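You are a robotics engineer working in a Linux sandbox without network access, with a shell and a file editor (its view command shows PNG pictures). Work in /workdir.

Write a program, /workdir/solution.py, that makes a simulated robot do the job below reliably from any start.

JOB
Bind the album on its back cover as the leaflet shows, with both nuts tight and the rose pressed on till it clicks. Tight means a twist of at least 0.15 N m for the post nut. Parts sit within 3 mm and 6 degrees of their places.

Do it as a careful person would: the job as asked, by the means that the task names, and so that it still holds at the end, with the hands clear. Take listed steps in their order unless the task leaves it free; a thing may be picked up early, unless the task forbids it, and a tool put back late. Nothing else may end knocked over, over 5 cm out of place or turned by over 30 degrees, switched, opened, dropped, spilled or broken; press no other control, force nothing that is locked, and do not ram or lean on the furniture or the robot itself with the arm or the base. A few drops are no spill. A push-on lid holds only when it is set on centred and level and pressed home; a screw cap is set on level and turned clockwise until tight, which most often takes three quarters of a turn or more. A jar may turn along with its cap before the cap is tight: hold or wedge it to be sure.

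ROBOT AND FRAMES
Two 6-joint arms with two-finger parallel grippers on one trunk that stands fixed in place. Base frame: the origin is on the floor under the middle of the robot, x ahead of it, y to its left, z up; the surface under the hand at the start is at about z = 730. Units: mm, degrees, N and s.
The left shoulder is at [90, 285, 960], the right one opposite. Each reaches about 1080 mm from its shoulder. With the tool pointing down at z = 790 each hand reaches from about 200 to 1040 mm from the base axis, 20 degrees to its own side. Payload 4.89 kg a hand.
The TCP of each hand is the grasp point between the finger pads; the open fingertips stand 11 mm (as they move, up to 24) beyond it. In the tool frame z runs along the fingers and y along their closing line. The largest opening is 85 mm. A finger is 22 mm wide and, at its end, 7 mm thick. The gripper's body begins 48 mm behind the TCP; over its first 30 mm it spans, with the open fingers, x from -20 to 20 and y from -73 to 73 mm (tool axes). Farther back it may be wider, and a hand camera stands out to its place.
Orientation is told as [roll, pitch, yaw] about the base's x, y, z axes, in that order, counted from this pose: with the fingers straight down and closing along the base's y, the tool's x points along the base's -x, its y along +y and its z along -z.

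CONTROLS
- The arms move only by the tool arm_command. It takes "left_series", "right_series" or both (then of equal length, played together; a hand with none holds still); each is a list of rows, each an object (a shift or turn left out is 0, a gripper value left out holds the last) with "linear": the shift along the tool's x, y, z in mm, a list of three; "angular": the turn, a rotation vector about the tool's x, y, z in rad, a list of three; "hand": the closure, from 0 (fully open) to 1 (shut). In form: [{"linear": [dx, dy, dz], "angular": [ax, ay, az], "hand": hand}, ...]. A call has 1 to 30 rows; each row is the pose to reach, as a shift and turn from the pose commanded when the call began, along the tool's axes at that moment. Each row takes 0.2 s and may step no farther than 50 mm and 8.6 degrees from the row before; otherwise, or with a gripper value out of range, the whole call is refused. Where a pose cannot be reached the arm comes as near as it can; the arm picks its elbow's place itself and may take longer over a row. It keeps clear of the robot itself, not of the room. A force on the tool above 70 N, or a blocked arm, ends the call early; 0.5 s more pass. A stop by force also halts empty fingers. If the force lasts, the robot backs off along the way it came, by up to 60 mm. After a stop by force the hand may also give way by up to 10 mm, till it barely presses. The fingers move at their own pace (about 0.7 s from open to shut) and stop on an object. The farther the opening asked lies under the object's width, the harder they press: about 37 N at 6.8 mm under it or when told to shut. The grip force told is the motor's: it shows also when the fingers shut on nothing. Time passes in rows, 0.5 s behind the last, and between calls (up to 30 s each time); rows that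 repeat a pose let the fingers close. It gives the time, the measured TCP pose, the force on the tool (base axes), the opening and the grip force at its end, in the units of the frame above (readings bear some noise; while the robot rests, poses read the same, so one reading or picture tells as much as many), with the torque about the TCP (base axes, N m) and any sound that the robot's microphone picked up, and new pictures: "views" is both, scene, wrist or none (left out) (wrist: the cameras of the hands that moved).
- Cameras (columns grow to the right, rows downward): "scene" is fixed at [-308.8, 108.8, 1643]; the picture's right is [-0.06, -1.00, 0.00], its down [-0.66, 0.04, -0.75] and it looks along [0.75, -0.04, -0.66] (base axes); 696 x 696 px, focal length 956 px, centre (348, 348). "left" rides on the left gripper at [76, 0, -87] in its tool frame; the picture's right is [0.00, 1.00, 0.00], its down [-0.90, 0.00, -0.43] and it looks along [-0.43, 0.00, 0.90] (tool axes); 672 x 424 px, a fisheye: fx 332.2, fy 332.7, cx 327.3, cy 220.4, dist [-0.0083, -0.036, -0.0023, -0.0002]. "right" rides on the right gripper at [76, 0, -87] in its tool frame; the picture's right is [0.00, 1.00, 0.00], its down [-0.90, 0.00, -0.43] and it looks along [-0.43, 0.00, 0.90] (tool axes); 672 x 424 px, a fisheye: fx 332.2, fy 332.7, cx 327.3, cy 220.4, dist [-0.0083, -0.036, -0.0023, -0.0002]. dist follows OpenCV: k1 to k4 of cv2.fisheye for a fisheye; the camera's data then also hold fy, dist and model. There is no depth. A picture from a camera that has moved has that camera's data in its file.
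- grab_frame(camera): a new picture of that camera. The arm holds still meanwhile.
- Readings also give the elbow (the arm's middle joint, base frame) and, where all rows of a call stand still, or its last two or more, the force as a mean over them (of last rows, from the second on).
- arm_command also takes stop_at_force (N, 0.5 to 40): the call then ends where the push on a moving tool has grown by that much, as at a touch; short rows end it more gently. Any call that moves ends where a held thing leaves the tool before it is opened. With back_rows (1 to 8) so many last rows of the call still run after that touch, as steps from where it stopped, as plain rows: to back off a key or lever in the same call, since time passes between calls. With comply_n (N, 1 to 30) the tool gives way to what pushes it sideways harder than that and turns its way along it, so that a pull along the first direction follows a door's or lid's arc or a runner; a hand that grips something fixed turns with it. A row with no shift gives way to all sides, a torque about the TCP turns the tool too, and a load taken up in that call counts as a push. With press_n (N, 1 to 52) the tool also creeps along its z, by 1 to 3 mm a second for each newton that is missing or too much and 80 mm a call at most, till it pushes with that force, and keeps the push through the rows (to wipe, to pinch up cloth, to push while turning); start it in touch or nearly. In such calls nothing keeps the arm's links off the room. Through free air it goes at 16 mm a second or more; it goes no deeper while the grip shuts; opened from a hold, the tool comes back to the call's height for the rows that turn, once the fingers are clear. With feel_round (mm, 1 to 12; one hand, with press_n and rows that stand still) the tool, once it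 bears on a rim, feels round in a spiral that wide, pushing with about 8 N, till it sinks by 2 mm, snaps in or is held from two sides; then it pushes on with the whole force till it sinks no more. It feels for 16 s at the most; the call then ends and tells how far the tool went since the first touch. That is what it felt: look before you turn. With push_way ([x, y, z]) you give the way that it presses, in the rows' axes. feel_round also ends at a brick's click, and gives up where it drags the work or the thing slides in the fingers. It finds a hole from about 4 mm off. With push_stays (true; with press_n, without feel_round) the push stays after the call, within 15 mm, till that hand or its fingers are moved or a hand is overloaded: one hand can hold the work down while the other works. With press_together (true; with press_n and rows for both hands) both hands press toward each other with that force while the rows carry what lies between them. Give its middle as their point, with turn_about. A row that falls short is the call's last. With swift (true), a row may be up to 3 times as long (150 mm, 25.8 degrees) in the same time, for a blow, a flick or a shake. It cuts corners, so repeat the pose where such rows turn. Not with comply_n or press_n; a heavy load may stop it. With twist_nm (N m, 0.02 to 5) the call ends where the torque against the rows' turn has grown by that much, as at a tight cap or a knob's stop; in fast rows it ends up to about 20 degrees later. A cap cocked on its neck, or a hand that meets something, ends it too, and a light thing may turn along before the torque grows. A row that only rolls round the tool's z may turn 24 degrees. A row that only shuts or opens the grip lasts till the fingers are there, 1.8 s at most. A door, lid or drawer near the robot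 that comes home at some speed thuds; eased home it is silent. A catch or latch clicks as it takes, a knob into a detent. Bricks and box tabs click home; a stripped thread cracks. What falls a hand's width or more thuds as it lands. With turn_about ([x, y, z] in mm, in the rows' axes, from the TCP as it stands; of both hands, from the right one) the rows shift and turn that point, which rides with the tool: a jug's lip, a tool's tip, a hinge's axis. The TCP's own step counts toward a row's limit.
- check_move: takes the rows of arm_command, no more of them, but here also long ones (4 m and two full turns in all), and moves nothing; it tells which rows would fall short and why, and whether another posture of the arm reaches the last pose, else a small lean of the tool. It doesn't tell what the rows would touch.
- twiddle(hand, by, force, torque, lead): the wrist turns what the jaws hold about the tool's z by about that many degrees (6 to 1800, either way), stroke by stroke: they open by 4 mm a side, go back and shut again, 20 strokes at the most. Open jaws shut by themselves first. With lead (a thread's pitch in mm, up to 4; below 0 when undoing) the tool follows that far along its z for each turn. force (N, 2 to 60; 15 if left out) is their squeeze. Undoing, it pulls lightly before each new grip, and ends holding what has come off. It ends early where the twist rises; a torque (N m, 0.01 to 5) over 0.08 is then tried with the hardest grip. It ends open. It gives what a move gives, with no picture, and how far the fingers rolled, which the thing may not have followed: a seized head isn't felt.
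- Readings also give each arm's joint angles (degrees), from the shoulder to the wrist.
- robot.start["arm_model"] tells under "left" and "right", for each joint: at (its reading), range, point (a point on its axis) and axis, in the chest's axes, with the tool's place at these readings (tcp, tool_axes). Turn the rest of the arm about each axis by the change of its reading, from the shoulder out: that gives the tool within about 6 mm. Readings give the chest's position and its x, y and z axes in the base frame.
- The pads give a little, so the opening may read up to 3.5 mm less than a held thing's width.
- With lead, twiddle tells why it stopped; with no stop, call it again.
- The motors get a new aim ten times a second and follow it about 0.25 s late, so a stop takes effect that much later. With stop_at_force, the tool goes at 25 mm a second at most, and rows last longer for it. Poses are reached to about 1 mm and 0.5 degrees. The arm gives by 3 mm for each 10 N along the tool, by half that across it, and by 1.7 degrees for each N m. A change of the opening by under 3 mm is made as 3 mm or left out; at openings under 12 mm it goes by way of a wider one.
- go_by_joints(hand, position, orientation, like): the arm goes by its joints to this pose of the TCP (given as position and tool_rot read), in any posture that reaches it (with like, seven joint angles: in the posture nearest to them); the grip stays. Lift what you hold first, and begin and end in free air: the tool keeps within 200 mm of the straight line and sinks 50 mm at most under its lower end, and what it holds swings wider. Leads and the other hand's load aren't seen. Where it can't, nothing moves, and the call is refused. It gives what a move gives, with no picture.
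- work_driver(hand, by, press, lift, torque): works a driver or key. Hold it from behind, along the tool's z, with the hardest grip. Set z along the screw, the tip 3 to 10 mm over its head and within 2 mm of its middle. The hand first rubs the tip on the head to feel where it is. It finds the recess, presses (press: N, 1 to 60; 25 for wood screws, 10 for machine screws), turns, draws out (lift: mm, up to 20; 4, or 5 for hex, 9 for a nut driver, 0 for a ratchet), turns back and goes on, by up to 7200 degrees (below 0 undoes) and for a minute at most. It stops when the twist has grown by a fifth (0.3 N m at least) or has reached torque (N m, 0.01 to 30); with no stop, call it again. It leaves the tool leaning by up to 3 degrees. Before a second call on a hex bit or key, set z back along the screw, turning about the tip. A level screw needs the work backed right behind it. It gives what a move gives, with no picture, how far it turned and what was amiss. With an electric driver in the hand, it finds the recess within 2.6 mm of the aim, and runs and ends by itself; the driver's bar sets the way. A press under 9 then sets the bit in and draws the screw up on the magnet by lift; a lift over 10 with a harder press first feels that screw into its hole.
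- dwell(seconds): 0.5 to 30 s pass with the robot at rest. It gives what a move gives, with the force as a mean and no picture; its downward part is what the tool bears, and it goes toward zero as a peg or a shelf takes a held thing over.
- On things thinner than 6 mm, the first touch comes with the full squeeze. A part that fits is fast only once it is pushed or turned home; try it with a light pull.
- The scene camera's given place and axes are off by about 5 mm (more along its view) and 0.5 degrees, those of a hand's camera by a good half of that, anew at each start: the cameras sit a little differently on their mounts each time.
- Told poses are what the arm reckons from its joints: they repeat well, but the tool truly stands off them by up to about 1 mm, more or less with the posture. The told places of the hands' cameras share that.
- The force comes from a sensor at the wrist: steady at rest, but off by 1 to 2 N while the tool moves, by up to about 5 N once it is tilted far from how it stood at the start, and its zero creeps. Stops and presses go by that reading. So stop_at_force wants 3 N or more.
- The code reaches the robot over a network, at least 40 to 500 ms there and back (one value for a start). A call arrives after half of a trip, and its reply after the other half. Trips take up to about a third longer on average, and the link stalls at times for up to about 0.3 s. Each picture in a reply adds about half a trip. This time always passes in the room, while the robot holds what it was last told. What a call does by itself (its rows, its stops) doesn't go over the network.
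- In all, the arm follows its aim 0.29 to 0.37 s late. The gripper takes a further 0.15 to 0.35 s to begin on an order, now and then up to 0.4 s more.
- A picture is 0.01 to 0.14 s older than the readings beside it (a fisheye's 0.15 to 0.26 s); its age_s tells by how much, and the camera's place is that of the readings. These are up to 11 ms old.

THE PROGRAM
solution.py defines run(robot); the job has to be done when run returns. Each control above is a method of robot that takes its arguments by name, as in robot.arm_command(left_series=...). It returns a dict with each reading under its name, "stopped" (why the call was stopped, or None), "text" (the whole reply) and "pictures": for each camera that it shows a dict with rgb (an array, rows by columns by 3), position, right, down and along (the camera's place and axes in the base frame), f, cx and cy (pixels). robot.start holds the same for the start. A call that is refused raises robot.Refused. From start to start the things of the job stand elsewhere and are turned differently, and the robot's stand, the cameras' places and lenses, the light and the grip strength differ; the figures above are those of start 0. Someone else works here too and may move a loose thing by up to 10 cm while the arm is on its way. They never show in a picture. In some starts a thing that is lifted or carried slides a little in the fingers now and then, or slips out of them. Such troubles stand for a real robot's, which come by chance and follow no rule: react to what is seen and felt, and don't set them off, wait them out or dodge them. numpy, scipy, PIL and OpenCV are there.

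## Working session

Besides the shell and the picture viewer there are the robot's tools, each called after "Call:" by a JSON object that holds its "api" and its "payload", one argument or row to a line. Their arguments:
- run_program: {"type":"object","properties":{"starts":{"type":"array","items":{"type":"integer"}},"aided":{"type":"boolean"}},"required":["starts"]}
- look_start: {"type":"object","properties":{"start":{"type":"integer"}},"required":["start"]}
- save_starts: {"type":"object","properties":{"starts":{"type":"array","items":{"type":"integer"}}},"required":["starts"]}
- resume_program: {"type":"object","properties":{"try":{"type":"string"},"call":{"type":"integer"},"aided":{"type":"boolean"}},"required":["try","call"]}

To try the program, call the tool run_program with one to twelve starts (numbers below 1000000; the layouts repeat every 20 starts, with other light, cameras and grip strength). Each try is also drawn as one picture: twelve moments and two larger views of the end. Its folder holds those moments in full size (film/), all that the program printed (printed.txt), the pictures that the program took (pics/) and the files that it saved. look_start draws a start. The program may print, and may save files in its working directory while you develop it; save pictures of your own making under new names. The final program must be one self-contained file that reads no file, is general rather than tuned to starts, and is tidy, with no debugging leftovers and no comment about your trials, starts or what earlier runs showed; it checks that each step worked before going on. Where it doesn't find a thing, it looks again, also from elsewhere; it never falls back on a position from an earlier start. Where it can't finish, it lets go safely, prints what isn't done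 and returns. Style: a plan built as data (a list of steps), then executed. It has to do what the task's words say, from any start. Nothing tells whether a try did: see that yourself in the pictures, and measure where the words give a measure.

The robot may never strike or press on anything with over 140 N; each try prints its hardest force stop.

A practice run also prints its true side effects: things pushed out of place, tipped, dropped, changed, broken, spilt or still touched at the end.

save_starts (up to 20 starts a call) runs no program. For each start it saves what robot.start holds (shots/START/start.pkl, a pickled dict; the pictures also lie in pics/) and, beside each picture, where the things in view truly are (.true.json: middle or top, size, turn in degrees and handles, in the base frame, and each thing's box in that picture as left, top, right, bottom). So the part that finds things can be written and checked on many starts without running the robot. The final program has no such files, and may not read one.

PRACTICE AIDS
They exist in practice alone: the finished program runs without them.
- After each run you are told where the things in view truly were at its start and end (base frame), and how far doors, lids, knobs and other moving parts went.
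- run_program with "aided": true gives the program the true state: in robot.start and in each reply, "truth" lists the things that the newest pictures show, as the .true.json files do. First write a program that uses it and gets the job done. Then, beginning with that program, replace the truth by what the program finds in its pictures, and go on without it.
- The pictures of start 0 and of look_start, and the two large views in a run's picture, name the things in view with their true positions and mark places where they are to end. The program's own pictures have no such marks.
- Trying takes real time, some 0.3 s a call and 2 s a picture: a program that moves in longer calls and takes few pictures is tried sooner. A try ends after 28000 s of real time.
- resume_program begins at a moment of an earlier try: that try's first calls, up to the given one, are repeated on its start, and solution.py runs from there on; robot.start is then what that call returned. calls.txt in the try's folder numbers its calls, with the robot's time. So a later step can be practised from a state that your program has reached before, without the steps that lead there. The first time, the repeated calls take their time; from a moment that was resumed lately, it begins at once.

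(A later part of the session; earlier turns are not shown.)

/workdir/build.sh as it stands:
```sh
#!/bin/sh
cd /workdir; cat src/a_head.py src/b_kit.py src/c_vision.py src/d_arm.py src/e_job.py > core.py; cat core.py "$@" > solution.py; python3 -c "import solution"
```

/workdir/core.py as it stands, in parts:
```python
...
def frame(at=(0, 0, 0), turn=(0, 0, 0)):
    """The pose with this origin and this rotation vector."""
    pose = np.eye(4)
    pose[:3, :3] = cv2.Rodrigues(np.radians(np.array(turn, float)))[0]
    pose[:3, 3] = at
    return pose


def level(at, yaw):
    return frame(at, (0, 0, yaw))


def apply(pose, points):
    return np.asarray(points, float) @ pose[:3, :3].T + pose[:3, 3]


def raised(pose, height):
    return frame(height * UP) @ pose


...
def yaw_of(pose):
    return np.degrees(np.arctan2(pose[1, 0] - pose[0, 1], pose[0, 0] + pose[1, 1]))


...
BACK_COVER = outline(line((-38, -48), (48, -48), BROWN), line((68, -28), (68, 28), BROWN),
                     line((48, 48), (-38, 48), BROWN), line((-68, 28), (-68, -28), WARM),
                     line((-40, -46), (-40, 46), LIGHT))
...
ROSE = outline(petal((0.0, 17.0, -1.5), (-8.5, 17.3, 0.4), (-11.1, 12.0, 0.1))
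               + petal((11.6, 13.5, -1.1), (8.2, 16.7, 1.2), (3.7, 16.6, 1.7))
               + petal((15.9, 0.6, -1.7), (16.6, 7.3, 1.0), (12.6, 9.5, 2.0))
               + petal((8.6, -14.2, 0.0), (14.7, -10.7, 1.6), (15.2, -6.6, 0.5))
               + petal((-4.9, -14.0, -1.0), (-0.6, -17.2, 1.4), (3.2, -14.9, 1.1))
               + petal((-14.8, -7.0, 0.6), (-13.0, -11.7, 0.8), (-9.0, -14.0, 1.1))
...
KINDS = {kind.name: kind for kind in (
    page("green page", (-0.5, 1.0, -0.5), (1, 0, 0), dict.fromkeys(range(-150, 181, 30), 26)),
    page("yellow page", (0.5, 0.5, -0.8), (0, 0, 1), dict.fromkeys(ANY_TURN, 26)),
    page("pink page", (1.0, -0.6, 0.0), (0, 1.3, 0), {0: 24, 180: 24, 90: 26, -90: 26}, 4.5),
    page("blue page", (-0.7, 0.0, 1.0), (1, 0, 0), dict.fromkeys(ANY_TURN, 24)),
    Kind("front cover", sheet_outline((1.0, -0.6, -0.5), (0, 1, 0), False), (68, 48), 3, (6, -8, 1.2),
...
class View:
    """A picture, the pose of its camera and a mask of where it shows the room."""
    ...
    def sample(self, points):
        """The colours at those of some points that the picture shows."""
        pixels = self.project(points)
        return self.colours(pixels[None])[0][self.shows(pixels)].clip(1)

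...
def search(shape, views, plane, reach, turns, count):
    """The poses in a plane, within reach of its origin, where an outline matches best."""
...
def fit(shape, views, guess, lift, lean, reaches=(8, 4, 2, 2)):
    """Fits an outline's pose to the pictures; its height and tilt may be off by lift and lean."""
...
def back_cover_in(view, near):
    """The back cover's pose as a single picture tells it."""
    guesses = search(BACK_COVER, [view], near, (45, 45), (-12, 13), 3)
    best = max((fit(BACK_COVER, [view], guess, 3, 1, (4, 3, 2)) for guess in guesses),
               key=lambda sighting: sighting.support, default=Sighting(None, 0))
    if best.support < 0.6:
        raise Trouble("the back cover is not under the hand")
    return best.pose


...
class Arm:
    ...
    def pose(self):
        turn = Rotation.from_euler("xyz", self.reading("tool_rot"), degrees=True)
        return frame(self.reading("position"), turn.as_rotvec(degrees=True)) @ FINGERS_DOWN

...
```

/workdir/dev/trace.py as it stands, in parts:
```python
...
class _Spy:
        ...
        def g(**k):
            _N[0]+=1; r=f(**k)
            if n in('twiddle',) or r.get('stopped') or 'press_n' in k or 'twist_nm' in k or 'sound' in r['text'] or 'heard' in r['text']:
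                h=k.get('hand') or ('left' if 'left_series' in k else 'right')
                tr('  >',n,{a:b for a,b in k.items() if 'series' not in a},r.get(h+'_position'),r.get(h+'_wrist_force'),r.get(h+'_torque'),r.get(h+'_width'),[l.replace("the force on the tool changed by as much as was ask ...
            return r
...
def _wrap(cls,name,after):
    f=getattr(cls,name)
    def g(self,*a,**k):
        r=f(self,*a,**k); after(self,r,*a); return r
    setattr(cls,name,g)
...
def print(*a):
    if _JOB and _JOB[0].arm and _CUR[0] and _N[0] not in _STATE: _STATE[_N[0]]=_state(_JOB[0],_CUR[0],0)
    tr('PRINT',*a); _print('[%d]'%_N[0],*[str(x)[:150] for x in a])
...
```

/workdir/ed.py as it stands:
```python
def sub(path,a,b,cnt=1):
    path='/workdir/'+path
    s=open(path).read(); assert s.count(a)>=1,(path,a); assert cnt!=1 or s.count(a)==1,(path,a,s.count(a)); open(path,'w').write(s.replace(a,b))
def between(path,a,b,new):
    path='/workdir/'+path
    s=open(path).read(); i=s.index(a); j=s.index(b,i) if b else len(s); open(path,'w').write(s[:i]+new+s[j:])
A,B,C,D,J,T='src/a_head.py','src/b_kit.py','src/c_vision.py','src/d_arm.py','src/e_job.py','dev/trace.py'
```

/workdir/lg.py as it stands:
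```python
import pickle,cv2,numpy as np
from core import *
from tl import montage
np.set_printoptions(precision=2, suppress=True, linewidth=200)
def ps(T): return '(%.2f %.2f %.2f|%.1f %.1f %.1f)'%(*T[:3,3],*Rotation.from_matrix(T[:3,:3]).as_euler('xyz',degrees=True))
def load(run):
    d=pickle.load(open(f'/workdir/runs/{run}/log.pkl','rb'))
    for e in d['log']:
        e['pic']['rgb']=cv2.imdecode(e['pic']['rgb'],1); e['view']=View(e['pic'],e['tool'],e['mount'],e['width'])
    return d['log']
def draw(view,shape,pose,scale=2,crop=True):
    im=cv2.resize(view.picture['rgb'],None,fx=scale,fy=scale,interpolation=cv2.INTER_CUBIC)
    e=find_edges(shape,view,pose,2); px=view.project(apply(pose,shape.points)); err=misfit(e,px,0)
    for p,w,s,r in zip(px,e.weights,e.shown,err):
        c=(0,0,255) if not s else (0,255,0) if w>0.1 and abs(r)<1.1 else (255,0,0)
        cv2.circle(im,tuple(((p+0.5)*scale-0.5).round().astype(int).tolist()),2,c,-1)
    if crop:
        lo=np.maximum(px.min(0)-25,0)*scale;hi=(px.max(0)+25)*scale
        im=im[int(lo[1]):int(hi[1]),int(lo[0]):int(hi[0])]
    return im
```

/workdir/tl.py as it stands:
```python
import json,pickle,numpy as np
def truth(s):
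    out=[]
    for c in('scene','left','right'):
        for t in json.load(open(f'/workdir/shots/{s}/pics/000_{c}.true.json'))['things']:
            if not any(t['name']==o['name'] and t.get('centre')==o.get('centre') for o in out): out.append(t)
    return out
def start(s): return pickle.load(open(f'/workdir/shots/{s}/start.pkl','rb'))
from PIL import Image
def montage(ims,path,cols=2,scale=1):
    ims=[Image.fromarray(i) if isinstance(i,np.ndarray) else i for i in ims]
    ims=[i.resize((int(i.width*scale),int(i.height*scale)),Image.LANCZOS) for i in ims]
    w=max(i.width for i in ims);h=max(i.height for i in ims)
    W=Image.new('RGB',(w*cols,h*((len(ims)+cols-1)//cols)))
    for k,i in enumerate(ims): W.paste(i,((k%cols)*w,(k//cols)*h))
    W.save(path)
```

Call:
{"api": "run_program", "payload": {
  "starts": [130,131,132,133,134,135,136,137,138,139]
}}

```text
start 130: the program ran to its end; ended at 1109 s after 443 calls; force stops 0; side effects: none; picture: runs/044_start130/film.png
truly, at the start (base frame, mm): green album page middle [540.0, 172.0, 742.0], turned 136.0 degrees; spine spacer middle [661.0, 153.0, 740.0], turned 46.0 degrees; yellow album page middle [877.0, -332.0, 742.0], turned -49.0 degrees; spine spacer middle [897.0, -91.0, 740.0], turned -25.0 degrees; pink album page middle [970.0, -201.0, 742.0], turned -118.0 degrees; spine spacer middle [559.0, -50.0, 740.0], turned -48.0 degrees; blue album page middle [488.0, 57.0, 742.0], turned -48.0 degrees; spine spacer middle [770.0, -223.0, 740.0], turned 143.0 degrees; front cover middle [636.0, -184.0, 742.0], turned -44.0 degrees; post nut middle [425.0, -15.0, 742.0], turned -61.0 degrees; post nut middle [456.0, -39.0, 742.0], turned -45.0 degrees; cover rose middle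 [825.0, -152.0, 745.0], turned 43.0 degrees; album project board middle [707.0, -113.0, 735.0], turned -45.0 degrees; back cover middle [728.0, -92.0, 767.0], turned -45.0 degrees
truly, at the end (base frame, mm): green album page middle [729.0, -91.0, 746.0], turned -44.0 degrees; spine spacer middle [688.0, -51.0, 770.0], turned 136.0 degrees; yellow album page middle [729.0, -91.0, 757.0], turned -45.0 degrees; spine spacer middle [689.0, -51.0, 758.0], turned -45.0 degrees; pink album page middle [730.0, -91.0, 768.0], turned -44.0 degrees; spine spacer middle [688.0, -52.0, 781.0], turned -45.0 degrees; blue album page middle [729.0, -91.0, 780.0], turned -44.0 degrees; spine spacer middle [688.0, -51.0, 747.0], turned 135.0 degrees; front cover middle [729.0, -91.0, 792.0], turned -44.0 degrees; post nut middle [710.0, -30.0, 795.0], turned -89.0 degrees; post nut middle [667.0, -74.0, 795.0], turned -85.0 degrees; cover rose middle [780.0, -105.0, 798.0], turned -45.0 degrees
The album is bound.

start 131: the program ran to its end; ended at 308 s after 109 calls; force stops 0; side effects: none; picture: runs/044_start131/film.png
truly, at the start (base frame, mm): green album page middle [580.0, -207.0, 742.0], turned -81.0 degrees; spine spacer middle [550.0, -330.0, 740.0], turned -86.0 degrees; yellow album page middle [389.0, -816.0, 742.0], turned 9.0 degrees; spine spacer middle [624.0, -560.0, 740.0], turned 174.0 degrees; pink album page middle [575.0, -700.0, 742.0], turned 94.0 degrees; spine spacer middle [340.0, -324.0, 740.0], turned 107.0 degrees; blue album page middle [435.0, -205.0, 742.0], turned -93.0 degrees; spine spacer middle [431.0, -596.0, 740.0], turned 71.0 degrees; front cover middle [370.0, -480.0, 742.0], turned -89.0 degrees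; post nut middle [322.0, -174.0, 742.0], turned -124.0 degrees; post nut middle [338.0, -235.0, 742.0], turned -156.0 degrees; cover rose middle [524.0, -595.0, 745.0], turned 141.0 degrees; album project board middle [470.0, -480.0, 735.0], turned -90.0 degrees; back cover middle [500.0, -480.0, 767.0], turned -90.0 degrees
truly, at the end (base frame, mm): green album page middle [580.0, -207.0, 742.0], turned -81.0 degrees; spine spacer middle [550.0, -330.0, 740.0], turned -86.0 degrees; yellow album page middle [389.0, -816.0, 742.0], turned 9.0 degrees; spine spacer middle [624.0, -560.0, 740.0], turned 174.0 degrees; pink album page middle [575.0, -700.0, 742.0], turned 94.0 degrees; spine spacer middle [340.0, -324.0, 740.0], turned 107.0 degrees; blue album page middle [435.0, -205.0, 742.0], turned -93.0 degrees; spine spacer middle [431.0, -596.0, 740.0], turned 71.0 degrees; front cover middle [370.0, -480.0, 742.0], turned -89.0 degrees; post nut middle [322.0, -174.0, 742.0], turned -124.0 degrees; post nut middle [338.0, -235.0, 742.0], turned -156.0 degrees; cover rose middle [524.0, -595.0, 745.0], turned 141.0 degrees; back cover middle [500.0, -480.0, 767.0], turned -90.0 degrees; album project board middle [470.0, -480.0, 735.0], turned -90.0 degrees; album leaflet middle [806.0, -502.0, 863.0], turned -80.0 degrees
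find the kit: the back cover is not under the hand
find the kit: the back cover is not under the hand
find the kit: the back cover is not under the hand
find the kit: the back cover is not under the hand
find the kit: the back cover is not under the hand
find the kit: the back cover is not under the hand
Not done: find the kit; put on the green page; put on the first spacer; put on the yellow page; put on the second spacer; put on the pink page; put on the third spacer; put on the blue page; put on the fourth spacer; put on the front cover; screw on the first nut; screw on the second nut; press on the rose

start 132: the program ran to its end; ended at 1979 s after 1094 calls; force stops 0; side effects: none; picture: runs/044_start132/film.png
truly, at the start (base frame, mm): green album page middle [577.0, 378.0, 742.0], turned 125.0 degrees; spine spacer middle [693.0, 226.0, 740.0], turned -41.0 degrees; yellow album page middle [904.0, -185.0, 742.0], turned 27.0 degrees; spine spacer middle [702.0, 173.0, 740.0], turned -36.0 degrees; pink album page middle [1026.0, -86.0, 742.0], turned -44.0 degrees; spine spacer middle [594.0, 127.0, 740.0], turned -48.0 degrees; blue album page middle [523.0, 233.0, 742.0], turned -48.0 degrees; spine spacer middle [771.0, -122.0, 740.0], turned 140.0 degrees; front cover middle [672.0, -7.0, 742.0], turned -44.0 degrees; post nut middle [396.0, 216.0, 742.0], turned -15.0 degrees; post nut middle [447.0, 160.0, 742.0], turned 21.0 degrees; cover rose middle [924.0, -37.0, 745.0], turned -139.0 degrees; album project board middle [742.0, 64.0, 735.0], turned -45.0 degrees; back cover middle [764.0, 85.0, 767.0], turned -45.0 degrees
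truly, at the end (base frame, mm): green album page middle [764.0, 85.0, 746.0], turned -45.0 degrees; spine spacer middle [724.0, 125.0, 770.0], turned -45.0 degrees; yellow album page middle [764.0, 85.0, 757.0], turned -45.0 degrees; spine spacer middle [723.0, 126.0, 781.0], turned -45.0 degrees; pink album page middle [765.0, 85.0, 768.0], turned -45.0 degrees; spine spacer middle [724.0, 125.0, 747.0], turned -45.0 degrees; blue album page middle [764.0, 86.0, 780.0], turned -45.0 degrees; spine spacer middle [724.0, 125.0, 758.0], turned 135.0 degrees; front cover middle [764.0, 86.0, 792.0], turned -45.0 degrees; post nut middle [745.0, 148.0, 795.0], turned -50.0 degrees; post nut middle [702.0, 104.0, 795.0], turned -13.0 degrees; cover rose middle [873.0, -60.0, 745.0], turned -142.0 degrees
press on the rose: the rose could not be taken
press on the rose: the rose could not be taken
press on the rose: the rose could not be taken
press on the rose: the rose could not be taken
press on the rose: the rose could not be taken
press on the rose: the rose could not be taken
Not done: press on the rose

start 133: the program ran to its end; ended at 1123 s after 441 calls; force stops 0; side effects: none; picture: runs/044_start133/film.png
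truly, at the start (base frame, mm): green album page middle [574.0, 314.0, 742.0], turned -33.0 degrees; spine spacer middle [658.0, 191.0, 740.0], turned -41.0 degrees; yellow album page middle [877.0, -191.0, 742.0], turned -49.0 degrees; spine spacer middle [887.0, -12.0, 740.0], turned 126.0 degrees; pink album page middle [992.0, -101.0, 742.0], turned 117.0 degrees; spine spacer middle [519.0, 85.0, 740.0], turned -48.0 degrees; blue album page middle [488.0, 198.0, 742.0], turned -48.0 degrees; spine spacer middle [771.0, -120.0, 740.0], turned -39.0 degrees; front cover middle [623.0, -39.0, 742.0], turned 45.0 degrees; post nut middle [414.0, 145.0, 742.0], turned -45.0 degrees; post nut middle [366.0, 154.0, 742.0], turned -6.0 degrees; cover rose middle [822.0, -292.0, 745.0], turned -40.0 degrees; album project board middle [707.0, 28.0, 735.0], turned -45.0 degrees; album leaflet middle [952.0, 287.0, 863.0], turned -55.0 degrees; back cover middle [728.0, 49.0, 767.0], turned -45.0 degrees
truly, at the end (base frame, mm): green album page middle [728.0, 51.0, 746.0], turned -45.0 degrees; spine spacer middle [689.0, 91.0, 758.0], turned -45.0 degrees; yellow album page middle [729.0, 51.0, 757.0], turned -45.0 degrees; spine spacer middle [689.0, 91.0, 781.0], turned 135.0 degrees; pink album page middle [729.0, 50.0, 768.0], turned -46.0 degrees; spine spacer middle [689.0, 91.0, 747.0], turned -44.0 degrees; blue album page middle [729.0, 51.0, 780.0], turned -45.0 degrees; spine spacer middle [688.0, 91.0, 770.0], turned -45.0 degrees; front cover middle [728.0, 51.0, 792.0], turned -45.0 degrees; post nut middle [710.0, 113.0, 795.0], turned -86.0 degrees; post nut middle [667.0, 69.0, 795.0], turned -56.0 degrees; cover rose middle [779.0, 36.0, 798.0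], turned -45.0 degrees
The album is bound.

start 134: the program ran to its end; ended at 1121 s after 405 calls; force stops 0; side effects: none; picture: runs/044_start134/film.png
truly, at the start (base frame, mm): green album page middle [556.0, -166.0, 742.0], turned -32.0 degrees; spine spacer middle [575.0, -279.0, 740.0], turned -91.0 degrees; yellow album page middle [385.0, -705.0, 742.0], turned -94.0 degrees; spine spacer middle [577.0, -484.0, 740.0], turned -30.0 degrees; pink album page middle [546.0, -701.0, 742.0], turned -3.0 degrees; spine spacer middle [360.0, -280.0, 740.0], turned -93.0 degrees; blue album page middle [385.0, -155.0, 742.0], turned -93.0 degrees; spine spacer middle [388.0, -574.0, 740.0], turned -110.0 degrees; front cover middle [320.0, -430.0, 742.0], turned -89.0 degrees; post nut middle [282.0, -218.0, 742.0], turned -17.0 degrees; post nut middle [277.0, -94.0, 742.0], turned 39.0 degrees; cover rose middle [281.0, -659.0, 745.0], turned 134.0 degrees; folded yellow t-shirt middle [455.0, -955.0, 761.0], turned -89.0 degrees
truly, at the end (base frame, mm): green album page middle [451.0, -431.0, 746.0], turned -89.0 degrees; spine spacer middle [451.0, -373.0, 747.0], turned -89.0 degrees; yellow album page middle [452.0, -430.0, 757.0], turned -89.0 degrees; spine spacer middle [450.0, -374.0, 770.0], turned -89.0 degrees; pink album page middle [450.0, -430.0, 768.0], turned -91.0 degrees; spine spacer middle [451.0, -374.0, 758.0], turned -89.0 degrees; blue album page middle [452.0, -430.0, 780.0], turned -89.0 degrees; spine spacer middle [451.0, -373.0, 781.0], turned -90.0 degrees; front cover middle [451.0, -430.0, 792.0], turned -90.0 degrees; post nut middle [420.0, -373.0, 795.0], turned -60.0 degrees; post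 nut middle [482.0, -373.0, 795.0], turned -26.0 degrees; cover rose middle [477.0, -476.0, 798.0], turned -91.0 degrees; back cover middle [451.0, -430.0, 767.0], turned -90.0 degrees; album project board middle [421.0, -430.0, 735.0], turned -90.0 degrees; album leaflet middle [799.0, -433.0, 863.0], turned -95.0 degrees
put on the pink page: stopped in row 5 (right hand): the held thing left the tool; the commanded pose is now the measured one
The album is bound.

start 135: the program ran to its end; ended at 1005 s after 406 calls; force stops 0; side effects: none; picture: runs/044_start135/film.png
truly, at the start (base frame, mm): green album page middle [571.0, 209.0, 742.0], turned -102.0 degrees; spine spacer middle [658.0, 49.0, 740.0], turned -41.0 degrees; yellow album page middle [877.0, -332.0, 742.0], turned -49.0 degrees; spine spacer middle [863.0, 43.0, 734.0], turned 12.0 degrees; pink album page middle [969.0, -240.0, 742.0], turned -43.0 degrees; spine spacer middle [559.0, -50.0, 740.0], turned -48.0 degrees; blue album page middle [488.0, 57.0, 742.0], turned -48.0 degrees; spine spacer middle [771.0, -262.0, 740.0], turned -39.0 degrees; front cover middle [665.0, -227.0, 742.0], turned 31.0 degrees; post nut middle [361.0, 16.0, 742.0], turned 10.0 degrees; post nut middle [474.0, -45.0, 742.0], turned -158.0 degrees; cover rose middle [772.0, -363.0, 745.0], turned -111.0 degrees; album project board middle [707.0, -113.0, 735.0], turned -45.0 degrees; back cover middle [728.0, -92.0, 767.0], turned -45.0 degrees; album leaflet middle [935.0, 182.0, 863.0], turned -44.0 degrees
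truly, at the end (base frame, mm): green album page middle [729.0, -92.0, 746.0], turned -45.0 degrees; spine spacer middle [688.0, -52.0, 758.0], turned -45.0 degrees; yellow album page middle [728.0, -92.0, 757.0], turned -45.0 degrees; spine spacer middle [688.0, -52.0, 781.0], turned -45.0 degrees; pink album page middle [729.0, -92.0, 768.0], turned -45.0 degrees; spine spacer middle [688.0, -52.0, 770.0], turned -45.0 degrees; blue album page middle [729.0, -92.0, 780.0], turned -45.0 degrees; spine spacer middle [688.0, -52.0, 747.0], turned -45.0 degrees; front cover middle [727.0, -93.0, 792.0], turned -46.0 degrees; post nut middle [666.0, -73.0, 795.0], turned -12.0 degrees; post nut middle [710.0, -30.0, 795.0], turned 171.0 degrees; cover rose middle [778.0, -108.0, 798.0], turned -45.0 degrees; door lever middle [573.0, 801.0, 1021.0], turned to -0.0 degrees (shut 0.0, open 40.0)
truly, parts that move: door lever turns from 0 (shut) to 40 (open) degrees: -0 at the start, -0 to -0 on the way, -0 at the end
The album is bound.

start 136: the program ran to its end; ended at 1177 s after 423 calls; force stops 0; side effects: none; picture: runs/044_start136/film.png
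truly, at the start (base frame, mm): green album page middle [606.0, 240.0, 742.0], turned 25.0 degrees; spine spacer middle [658.0, 120.0, 740.0], turned -41.0 degrees; yellow album page middle [877.0, -262.0, 742.0], turned -49.0 degrees; spine spacer middle [882.0, 4.0, 740.0], turned -10.0 degrees; pink album page middle [993.0, -163.0, 742.0], turned 98.0 degrees; spine spacer middle [559.0, 21.0, 740.0], turned -48.0 degrees; blue album page middle [457.0, 152.0, 742.0], turned 140.0 degrees; spine spacer middle [778.0, -161.0, 740.0], turned 58.0 degrees; front cover middle [636.0, -113.0, 742.0], turned -44.0 degrees; post nut middle [385.0, 101.0, 742.0], turned 1.0 degrees; post nut middle [456.0, 32.0, 742.0], turned -45.0 degrees; cover rose middle [803.0, -353.0, 745.0], turned -64.0 degrees; album leaflet middle [955.0, 233.0, 863.0], turned -40.0 degrees; album project board middle [707.0, -42.0, 735.0], turned -45.0 degrees; back cover middle [728.0, -21.0, 767.0], turned -45.0 degrees
truly, at the end (base frame, mm): green album page middle [729.0, -21.0, 746.0], turned -44.0 degrees; spine spacer middle [688.0, 18.0, 770.0], turned -44.0 degrees; yellow album page middle [729.0, -21.0, 757.0], turned -44.0 degrees; spine spacer middle [688.0, 19.0, 781.0], turned -44.0 degrees; pink album page middle [729.0, -20.0, 768.0], turned -44.0 degrees; spine spacer middle [688.0, 19.0, 747.0], turned -44.0 degrees; blue album page middle [729.0, -21.0, 780.0], turned -45.0 degrees; spine spacer middle [688.0, 18.0, 758.0], turned 136.0 degrees; front cover middle [728.0, -21.0, 792.0], turned -45.0 degrees; post nut middle [710.0, 41.0, 795.0], turned -43.0 degrees; post nut middle [666.0, -3.0, 795.0], turned -83.0 degrees; cover rose middle [779.0, -35.0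, 798.0], turned -45.0 degrees
The album is bound.

start 137: the program ran to its end; ended at 1156 s after 446 calls; force stops 0; side effects: none; picture: runs/044_start137/film.png
truly, at the start (base frame, mm): green album page middle [619.0, 233.0, 742.0], turned 107.0 degrees; spine spacer middle [693.0, 85.0, 740.0], turned -41.0 degrees; yellow album page middle [912.0, -297.0, 742.0], turned -49.0 degrees; spine spacer middle [896.0, 3.0, 740.0], turned 71.0 degrees; pink album page middle [990.0, -144.0, 742.0], turned -18.0 degrees; spine spacer middle [594.0, -14.0, 740.0], turned -48.0 degrees; blue album page middle [523.0, 92.0, 742.0], turned -48.0 degrees; spine spacer middle [745.0, -230.0, 740.0], turned 151.0 degrees; front cover middle [672.0, -148.0, 742.0], turned -44.0 degrees; post nut middle [450.0, 2.0, 742.0], turned -180.0 degrees; post nut middle [518.0, -35.0, 742.0], turned 124.0 degrees; cover rose middle [798.0, -353.0, 745.0], turned 18.0 degrees; album project board middle [742.0, -78.0, 735.0], turned -45.0 degrees; back cover middle [764.0, -57.0, 767.0], turned -45.0 degrees; album leaflet middle [952.0, 232.0, 863.0], turned -49.0 degrees
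truly, at the end (base frame, mm): green album page middle [764.0, -57.0, 746.0], turned -45.0 degrees; spine spacer middle [724.0, -17.0, 747.0], turned -45.0 degrees; yellow album page middle [764.0, -56.0, 757.0], turned -44.0 degrees; spine spacer middle [724.0, -17.0, 781.0], turned 135.0 degrees; pink album page middle [764.0, -58.0, 768.0], turned -45.0 degrees; spine spacer middle [724.0, -17.0, 758.0], turned -45.0 degrees; blue album page middle [764.0, -57.0, 780.0], turned -45.0 degrees; spine spacer middle [724.0, -17.0, 770.0], turned 135.0 degrees; front cover middle [764.0, -57.0, 792.0], turned -45.0 degrees; post nut middle [746.0, 5.0, 795.0], turned 170.0 degrees; post nut middle [702.0, -38.0, 795.0], turned 99.0 degrees; cover rose middle [814.0, -71.0, 798.0], turned -45.0 degrees; door lever middle [609.0, 837.0, 1021.0], turned to -0.0 degrees (shut 0.0, open 40.0)
truly, parts that move: door lever turns from 0 (shut) to 40 (open) degrees: -0 at the start, -0 to -0 on the way, -0 at the end
The album is bound.

start 138: the program ran to its end; ended at 1066 s after 457 calls; force stops 0; side effects: none; picture: runs/044_start138/film.png
truly, at the start (base frame, mm): green album page middle [585.0, -183.0, 742.0], turned -63.0 degrees; spine spacer middle [550.0, -330.0, 740.0], turned -86.0 degrees; yellow album page middle [435.0, -755.0, 742.0], turned -94.0 degrees; spine spacer middle [645.0, -580.0, 739.0], turned 113.0 degrees; pink album page middle [570.0, -785.0, 742.0], turned 84.0 degrees; spine spacer middle [410.0, -330.0, 740.0], turned -93.0 degrees; blue album page middle [435.0, -205.0, 742.0], turned -93.0 degrees; spine spacer middle [420.0, -609.0, 740.0], turned 156.0 degrees; front cover middle [370.0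, -480.0, 742.0], turned -89.0 degrees; post nut middle [319.0, -202.0, 742.0], turned -63.0 degrees; post nut middle [325.0, -274.0, 742.0], turned -8.0 degrees; cover rose middle [311.0, -599.0, 745.0], turned -39.0 degrees; album project board middle [470.0, -480.0, 735.0], turned -90.0 degrees; back cover middle [500.0, -480.0, 767.0], turned -90.0 degrees
truly, at the end (base frame, mm): green album page middle [503.0, -481.0, 746.0], turned -90.0 degrees; spine spacer middle [503.0, -424.0, 758.0], turned -90.0 degrees; yellow album page middle [503.0, -481.0, 757.0], turned -90.0 degrees; spine spacer middle [502.0, -424.0, 770.0], turned 89.0 degrees; pink album page middle [502.0, -481.0, 769.0], turned -90.0 degrees; spine spacer middle [503.0, -424.0, 747.0], turned -90.0 degrees; blue album page middle [502.0, -481.0, 780.0], turned -90.0 degrees; spine spacer middle [502.0, -424.0, 781.0], turned -90.0 degrees; front cover middle [502.0, -480.0, 792.0], turned -90.0 degrees; post nut middle [534.0, -424.0, 795.0], turned -106.0 degrees; post nut middle [472.0, -424.0, 795.0], turned -31.0 degrees; cover rose middle [528.0, -526.0, 798.0], turned -90.0 degrees; back cover middle [503.0, -481.0, 767.0], turned -90.0 degrees; album project board middle [473.0, -480.0, 735.0], turned -90.0 degrees; album leaflet middle [834.0, -429.0, 863.0], turned -97.0 degrees
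put on the yellow page: the yellow page sticks on the posts
The album is bound.

start 139: the program ran to its end; ended at 1088 s after 461 calls; force stops 0; side effects: none; picture: runs/044_start139/film.png
truly, at the start (base frame, mm): green album page middle [619.0, 284.0, 742.0], turned 107.0 degrees; spine spacer middle [667.0, 142.0, 740.0], turned 163.0 degrees; yellow album page middle [912.0, -226.0, 742.0], turned -49.0 degrees; spine spacer middle [857.0, 92.0, 740.0], turned -52.0 degrees; pink album page middle [1044.0, -107.0, 742.0], turned -41.0 degrees; spine spacer middle [594.0, 57.0, 740.0], turned -48.0 degrees; blue album page middle [523.0, 163.0, 742.0], turned -48.0 degrees; spine spacer middle [832.0, -148.0, 740.0], turned 156.0 degrees; front cover middle [683.0, -93.0, 742.0], turned -56.0 degrees; post nut middle [430.0, 141.0, 742.0], turned 58.0 degrees; post nut middle [477.0, 69.0, 742.0], turned -96.0 degrees; cover rose middle [926.0, -23.0, 745.0], turned -57.0 degrees; album project board middle [742.0, -7.0, 735.0], turned -45.0 degrees; back cover middle [764.0, 14.0, 767.0], turned -45.0 degrees; album leaflet middle [996.0, 272.0, 863.0], turned -42.0 degrees
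truly, at the end (base frame, mm): green album page middle [764.0, 14.0, 746.0], turned -44.0 degrees; spine spacer middle [724.0, 54.0, 770.0], turned 136.0 degrees; yellow album page middle [765.0, 14.0, 757.0], turned -44.0 degrees; spine spacer middle [723.0, 54.0, 781.0], turned -45.0 degrees; pink album page middle [764.0, 14.0, 768.0], turned -44.0 degrees; spine spacer middle [724.0, 54.0, 758.0], turned -44.0 degrees; blue album page middle [764.0, 15.0, 780.0], turned -44.0 degrees; spine spacer middle [723.0, 54.0, 747.0], turned 136.0 degrees; front cover middle [763.0, 14.0, 792.0], turned -45.0 degrees; post nut middle [702.0, 32.0, 795.0], turned -4.0 degrees; post nut middle [745.0, 76.0, 795.0], turned -113.0 degrees; cover rose middle [814.0, -1.0, 798.0], turned -45.0 degrees
The album is bound.
```

```bash
cd /workdir; ls runs/044_start131/pics | grep png | head -12 | tr '\n' ' '; ls runs/044_start132/pics | grep png | tail -22 | tr '\n' ' '; cat >> lg.py <<'E'
def pics(run):
    import glob,json
    from PIL import Image
    out={}
    for f in sorted(glob.glob(f'/workdir/runs/{run}/pics/*.png'),key=lambda f:int(f.split('/')[-1].split('_')[0])):
        out[f.split('/')[-1][:-4]]=f
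    return out
def pic(f):
    import json
    from PIL import Image
    d=json.load(open(f[:-4]+'.json')); d['rgb']=np.array(Image.open(f).convert('RGB')); return d
E
cat > /tmp/a.py <<'E'
from lg import *
P=pics('044_start131'); ks=[k for k in P if not k.startswith('000')][:6]
ims=[]
near=level((500,-480,739.5),-90)
for k in ks:
    v=View(pic(P[k]))
    gs=search(BACK_COVER,[v],near,(45,45),(-12,13),3)
    fs=[fit(BACK_COVER,[v],g,3,1,(4,3,2)) for g in gs]
    t=fit(BACK_COVER,[v],near,3,1)
    print(k,[round(float(f.support),2) for f in fs],t.support,ps(t.pose))
    ims.append(draw(v,BACK_COVER,max(fs+[t],key=lambda s:s.support).pose))
montage(ims,'v/a.png',3,0.8)
E
./py /tmp/a.py
```

```text
000_left.png 000_right.png 000_scene.png 004_right.png 013_right.png 015_right.png 018_right.png 022_right.png 025_right.png 029_right.png 038_right.png 040_right.png 897_right.png 902_right.png 910_right.png 913_right.png 917_right.png 925_right.png 928_right.png 932_right.png 939_right.png 941_right.png 944_right.png 947_right.png 951_right.png 959_right.png 963_right.png 967_right.png 975_right.png 978_right.png 982_right.png 990_right.png 993_right.png 997_right.png 004_right [1.0, 0.45, 0.17] 1.0 (501.37 -479.95 748.57|1.1 -0.9 -90.1)
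013_right [1.0, 0.45, 0.1] 1.0 (501.76 -479.46 748.35|0.2 -0.8 -90.2)
015_right [1.0, 0.45, 0.45] 1.0 (502.38 -479.54 748.27|-0.6 -1.1 -90.2)
018_right [0.45, 0.33, 0.13] 1.0 (500.36 -480.53 748.59|-0.9 -0.1 -90.1)
022_right [1.0, 0.45, 0.11] 1.0 (500.00 -476.90 748.76|0.7 -0.4 -90.3)
025_right [0.45, 0.14, 0.09] 1.0 (498.30 -479.18 748.79|-0.0 0.6 -90.2)
```

View /workdir/v/a.png

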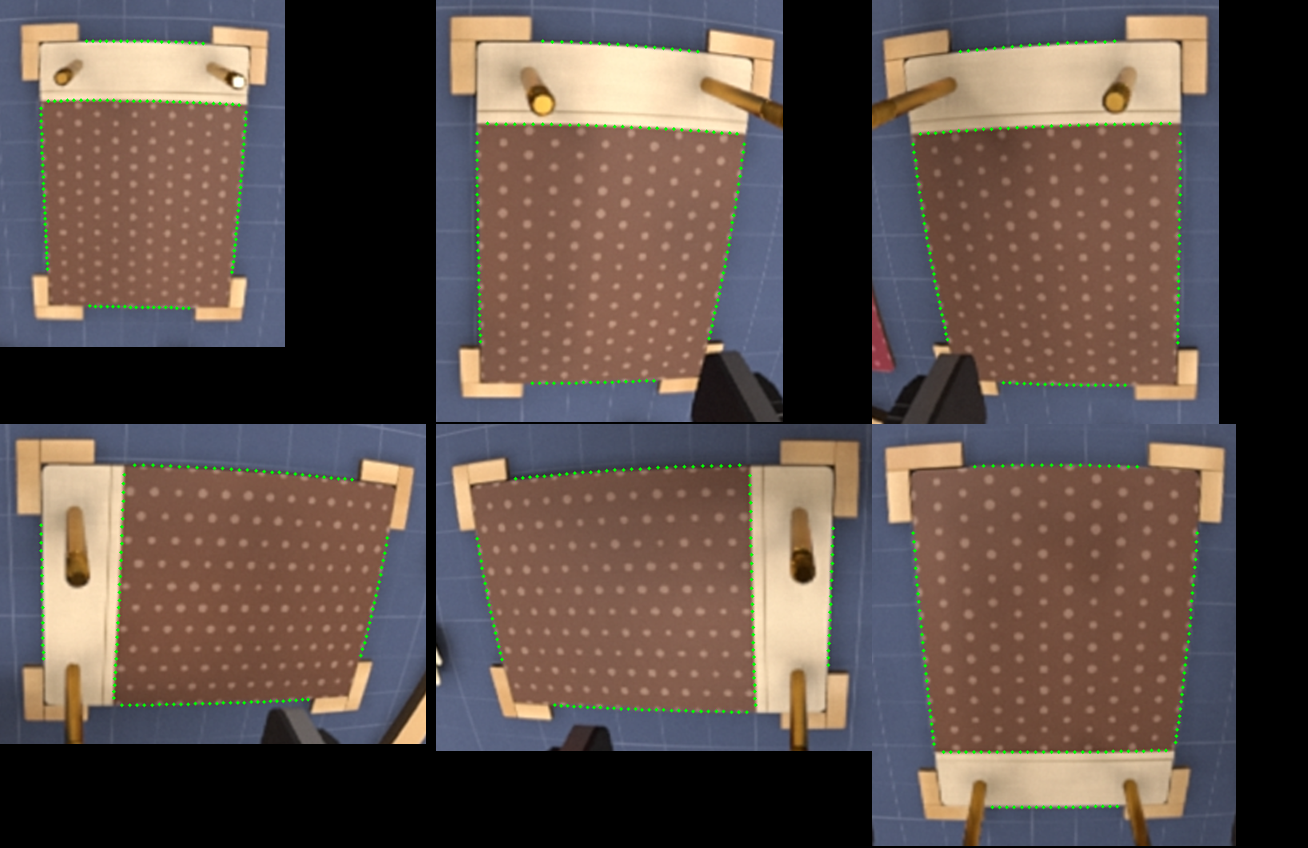

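```bash
cd /workdir; cat > /tmp/e.py <<'E'
from ed import *
sub(C,'''    guesses = search(BACK_COVER, [view], near, (45, 45), (-12, 13), 3)
    best = max((fit(BACK_COVER, [view], guess, 3, 1, (4, 3, 2)) for guess in guesses),
''','''    guesses = [guess for height in (0, 12, -12)
               for guess in search(BACK_COVER, [view], raised(near, height), (60, 60), (-12, 13), 3)]
    best = max((fit(BACK_COVER, [view], guess, 6, 1) for guess in guesses),
''')
E
./py /tmp/e.py; ./build.sh; cat > /tmp/a.py <<'E'
from lg import *
P=pics('044_start132'); ks=list(P)[-6:]
ims=[]; K=KINDS['rose']
near=level((873,-60,747),-142)
for k in ks:
    v=View(pic(P[k]))
    fs=[fit(ROSE,[v],g@frame(turn=t),3,1,(5,3,2,2)) for g in search(ROSE,[v],near,(15,15),(0,360),2) for t in ((0,0,0),)+K.guises]
    fs.sort(key=lambda s:-s.support)
    c=v.sample(apply(near,list(product((-6,-3,3,6),(-6,-3,3,6),(3,))))).sum(0)
    print(k,v.pose[:3,3],[(round(float(f.support),2),round(yaw_of(f.pose))) for f in fs[:3]],c[1]/max(c[0],1))
    if fs: ims.append(draw(v,ROSE,fs[0].pose,4))
montage(ims,'v/a.png',6,0.6)
E
./py /tmp/a.py
```

```text
1131_right [ 826.6 -143.6  921.8] [(1.0, -143), (0.62, 9), (0.6, 63)] 0.881854
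1134_right [804.7 -90.9 874.7] [(1.0, -142), (0.58, 64), (0.51, 15)] 0.86943054
1138_right [804.  -89.4 926.2] [] 1.116536
1146_right [ 828.1 -144.9  922.2] [(0.99, -142), (0.64, 10), (0.58, 64)] 0.87832063
1149_right [805.3 -90.9 874.7] [(1.0, -142), (0.56, 66), (0.49, -36)] 0.8662186
1153_right [804.9 -90.1 926.1] [] 1.119483
```

View /workdir/v/a.png

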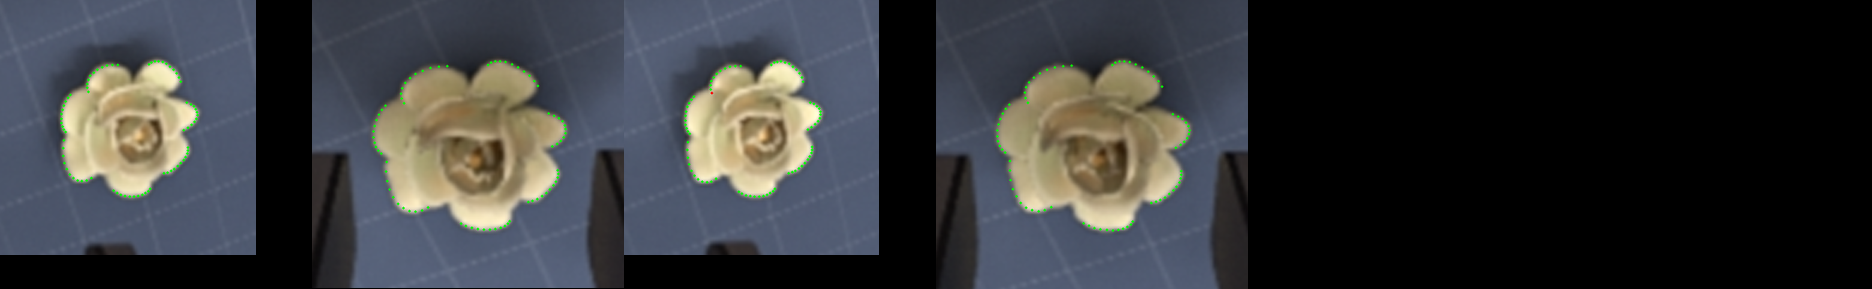

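```bash
cd /workdir && cat > dev/stop.py <<'E'
_C=[0]
def _sd(s,r):
    _C[0]+=s.loose[-1].kind.name=='rose'
    if _C[0]>2: raise SystemError('stop')
_wrap(Job,'set_down',_sd)
E
./build.sh dev/trace.py dev/stop.py
```

```text
(no output)
```

Call:
{"api": "run_program", "payload": {
  "starts": [131,132],
  "aided": true
}}

```text
start 131: the program ran to its end; ended at 1114 s after 381 calls; force stops 0; side effects: none; picture: runs/045_start131/film.png
truly, at the start (base frame, mm): green album page middle [580.0, -207.0, 742.0], turned -81.0 degrees; spine spacer middle [550.0, -330.0, 740.0], turned -86.0 degrees; yellow album page middle [389.0, -816.0, 742.0], turned 9.0 degrees; spine spacer middle [624.0, -560.0, 740.0], turned 174.0 degrees; pink album page middle [575.0, -700.0, 742.0], turned 94.0 degrees; spine spacer middle [340.0, -324.0, 740.0], turned 107.0 degrees; blue album page middle [435.0, -205.0, 742.0], turned -93.0 degrees; spine spacer middle [431.0, -596.0, 740.0], turned 71.0 degrees; front cover middle [370.0, -480.0, 742.0], turned -89.0 degrees; post nut middle [322.0, -174.0, 742.0], turned -124.0 degrees; post nut middle [338.0, -235.0, 742.0], turned -156.0 degrees; cover rose middle [524.0, -595.0, 745.0], turned 141.0 degrees; album project board middle [470.0, -480.0, 735.0], turned -90.0 degrees; back cover middle [500.0, -480.0, 767.0], turned -90.0 degrees
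truly, at the end (base frame, mm): green album page middle [502.0, -479.0, 746.0], turned -90.0 degrees; spine spacer middle [501.0, -422.0, 747.0], turned -90.0 degrees; yellow album page middle [502.0, -480.0, 757.0], turned -90.0 degrees; spine spacer middle [501.0, -423.0, 758.0], turned -90.0 degrees; pink album page middle [501.0, -479.0, 768.0], turned -90.0 degrees; spine spacer middle [501.0, -423.0, 781.0], turned 90.0 degrees; blue album page middle [502.0, -480.0, 780.0], turned -90.0 degrees; spine spacer middle [501.0, -422.0, 770.0], turned 90.0 degrees; front cover middle [501.0, -480.0, 792.0], turned -90.0 degrees; post nut middle [470.0, -423.0, 795.0], turned 176.0 degrees; post nut middle [532.0, -423.0, 795.0], turned 152.0 degrees; cover rose middle [527.0, -526.0, 798.0], turned -90.0 degrees; back cover middle [501.0, -480.0, 767.0], turned -90.0 degrees; album project board middle [471.0, -480.0, 735.0], turned -90.0 degrees; album leaflet middle [806.0, -502.0, 863.0], turned -80.0 degrees
[379] The album is bound.

start 132: the program ran to its end; ended at 1067 s after 446 calls; force stops 0; side effects: none; picture: runs/045_start132/film.png
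truly, at the start (base frame, mm): green album page middle [577.0, 378.0, 742.0], turned 125.0 degrees; spine spacer middle [693.0, 226.0, 740.0], turned -41.0 degrees; yellow album page middle [904.0, -185.0, 742.0], turned 27.0 degrees; spine spacer middle [702.0, 173.0, 740.0], turned -36.0 degrees; pink album page middle [1026.0, -86.0, 742.0], turned -44.0 degrees; spine spacer middle [594.0, 127.0, 740.0], turned -48.0 degrees; blue album page middle [523.0, 233.0, 742.0], turned -48.0 degrees; spine spacer middle [771.0, -122.0, 740.0], turned 140.0 degrees; front cover middle [672.0, -7.0, 742.0], turned -44.0 degrees; post nut middle [396.0, 216.0, 742.0], turned -15.0 degrees; post nut middle [447.0, 160.0, 742.0], turned 21.0 degrees; cover rose middle [924.0, -37.0, 745.0], turned -139.0 degrees; album project board middle [742.0, 64.0, 735.0], turned -45.0 degrees; back cover middle [764.0, 85.0, 767.0], turned -45.0 degrees
truly, at the end (base frame, mm): green album page middle [764.0, 85.0, 746.0], turned -44.0 degrees; spine spacer middle [724.0, 126.0, 747.0], turned -45.0 degrees; yellow album page middle [764.0, 85.0, 757.0], turned -45.0 degrees; spine spacer middle [724.0, 125.0, 781.0], turned -45.0 degrees; pink album page middle [764.0, 86.0, 768.0], turned -45.0 degrees; spine spacer middle [724.0, 125.0, 758.0], turned -45.0 degrees; blue album page middle [763.0, 85.0, 780.0], turned -45.0 degrees; spine spacer middle [724.0, 125.0, 770.0], turned 135.0 degrees; front cover middle [763.0, 86.0, 792.0], turned -45.0 degrees; post nut middle [702.0, 104.0, 795.0], turned -50.0 degrees; post nut middle [746.0, 147.0, 795.0], turned 1.0 degrees; cover rose middle [814.0, 71.0, 798.0], turned -45.0 degrees
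[444] The album is bound.
```

```bash
cd /workdir; grep -h " cal " runs/045_start13[12]/trace.txt; ./tr 045_start132 150 | sed -n '/DONE screw on the second nut/,$p' | head -24
```

```text
[18] cal right (500.70 -480.02 740.10|0.0 0.0 -89.8) (75.21 -3.17 -79.14|-25.1 0.3 89.7)
[18] cal left (763.53 85.03 740.30|0.0 0.0 -45.0) (72.12 2.09 -87.63|-25.4 -0.0 90.0)
[36] cal right (764.08 84.70 739.60|0.0 0.0 -45.3) (73.57 -1.98 -87.00|-25.2 -0.0 90.8)
[404] DONE screw on the second nut t 990.3
[408]   cover (-0.76 0.89 49.14|0.2 0.2 0.2) s0.60 49.349999999999994
[411] CHOOSE rose right relay (1.67 -0.00 -17.31|4.2 -15.4 -15.6)
[413]   follow True (924.40 -37.69 747.10|0.0 0.0 -139.6) s1.00
[416]   follow True (924.80 -37.81 747.10|-0.0 0.0 -139.6) s0.99
[419]   lifted (922.80 -40.10 841.00|179.8 -15.7 55.2) 29.6
[420]   hold (1.47 0.24 -17.15|3.6 -15.1 -15.4) s1.00 w 29.6 F [-0.9  0.4 -0.8] at (200.15 28.41 84.69|-0.2 0.1 -94.4)
[426] CHOOSE rose right direct (0.00 -0.00 -15.00|0.0 0.0 -150.0)
[428]   follow True (873.10 -60.90 747.10|-0.0 0.0 -139.5) s1.00
[431]   follow True (872.44 -60.95 747.10|-0.0 0.0 -139.4) s0.99
[434]   lifted (872.50 -60.20 838.80|179.9 0.3 -169.4) 30.4
[435]   hold (0.09 0.12 -15.30|0.0 -0.1 -149.5) s0.92 w 30.4 F [-0.6 -0.6 -0.6] at (179.25 -24.57 83.80|0.1 0.2 -93.5)
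[437]   hold (-0.03 0.08 -15.30|0.2 0.1 -149.8) s0.92 w 30.4 F [-1.1 -1.1  0.2] at (46.20 27.33 74.30|0.2 0.2 -0.9)
[438]   lined (-0.02 0.09 -0.05|0.2 0.2 0.3)
[439]   >  {saf: 5} [814.8, 72.6, 815.2] [-2.2, -0.1, 0.5] [0.14, -0.06, 0.02] 30.4 ['heard: snap']
[440]   >  {'press_n': 8, 'comply_n': 2} [814.8, 72.4, 815.1] [1.1, 1.0, 6.3] [0.19, -0.07, 0.01] 30.4 []
[443]   hold (-0.01 0.11 -15.30|0.3 0.3 -149.8) s0.92 w 30.4 F [-1.  -0.6  2.5] at (44.50 27.23 60.30|-0.3 0.1 0.3)
[444] DONE press on the rose t 1060.5
[444] PRINT The album is bound.
[446] DONE take the hands away t 1067.3
[446] cpu 28.812575154999998
```

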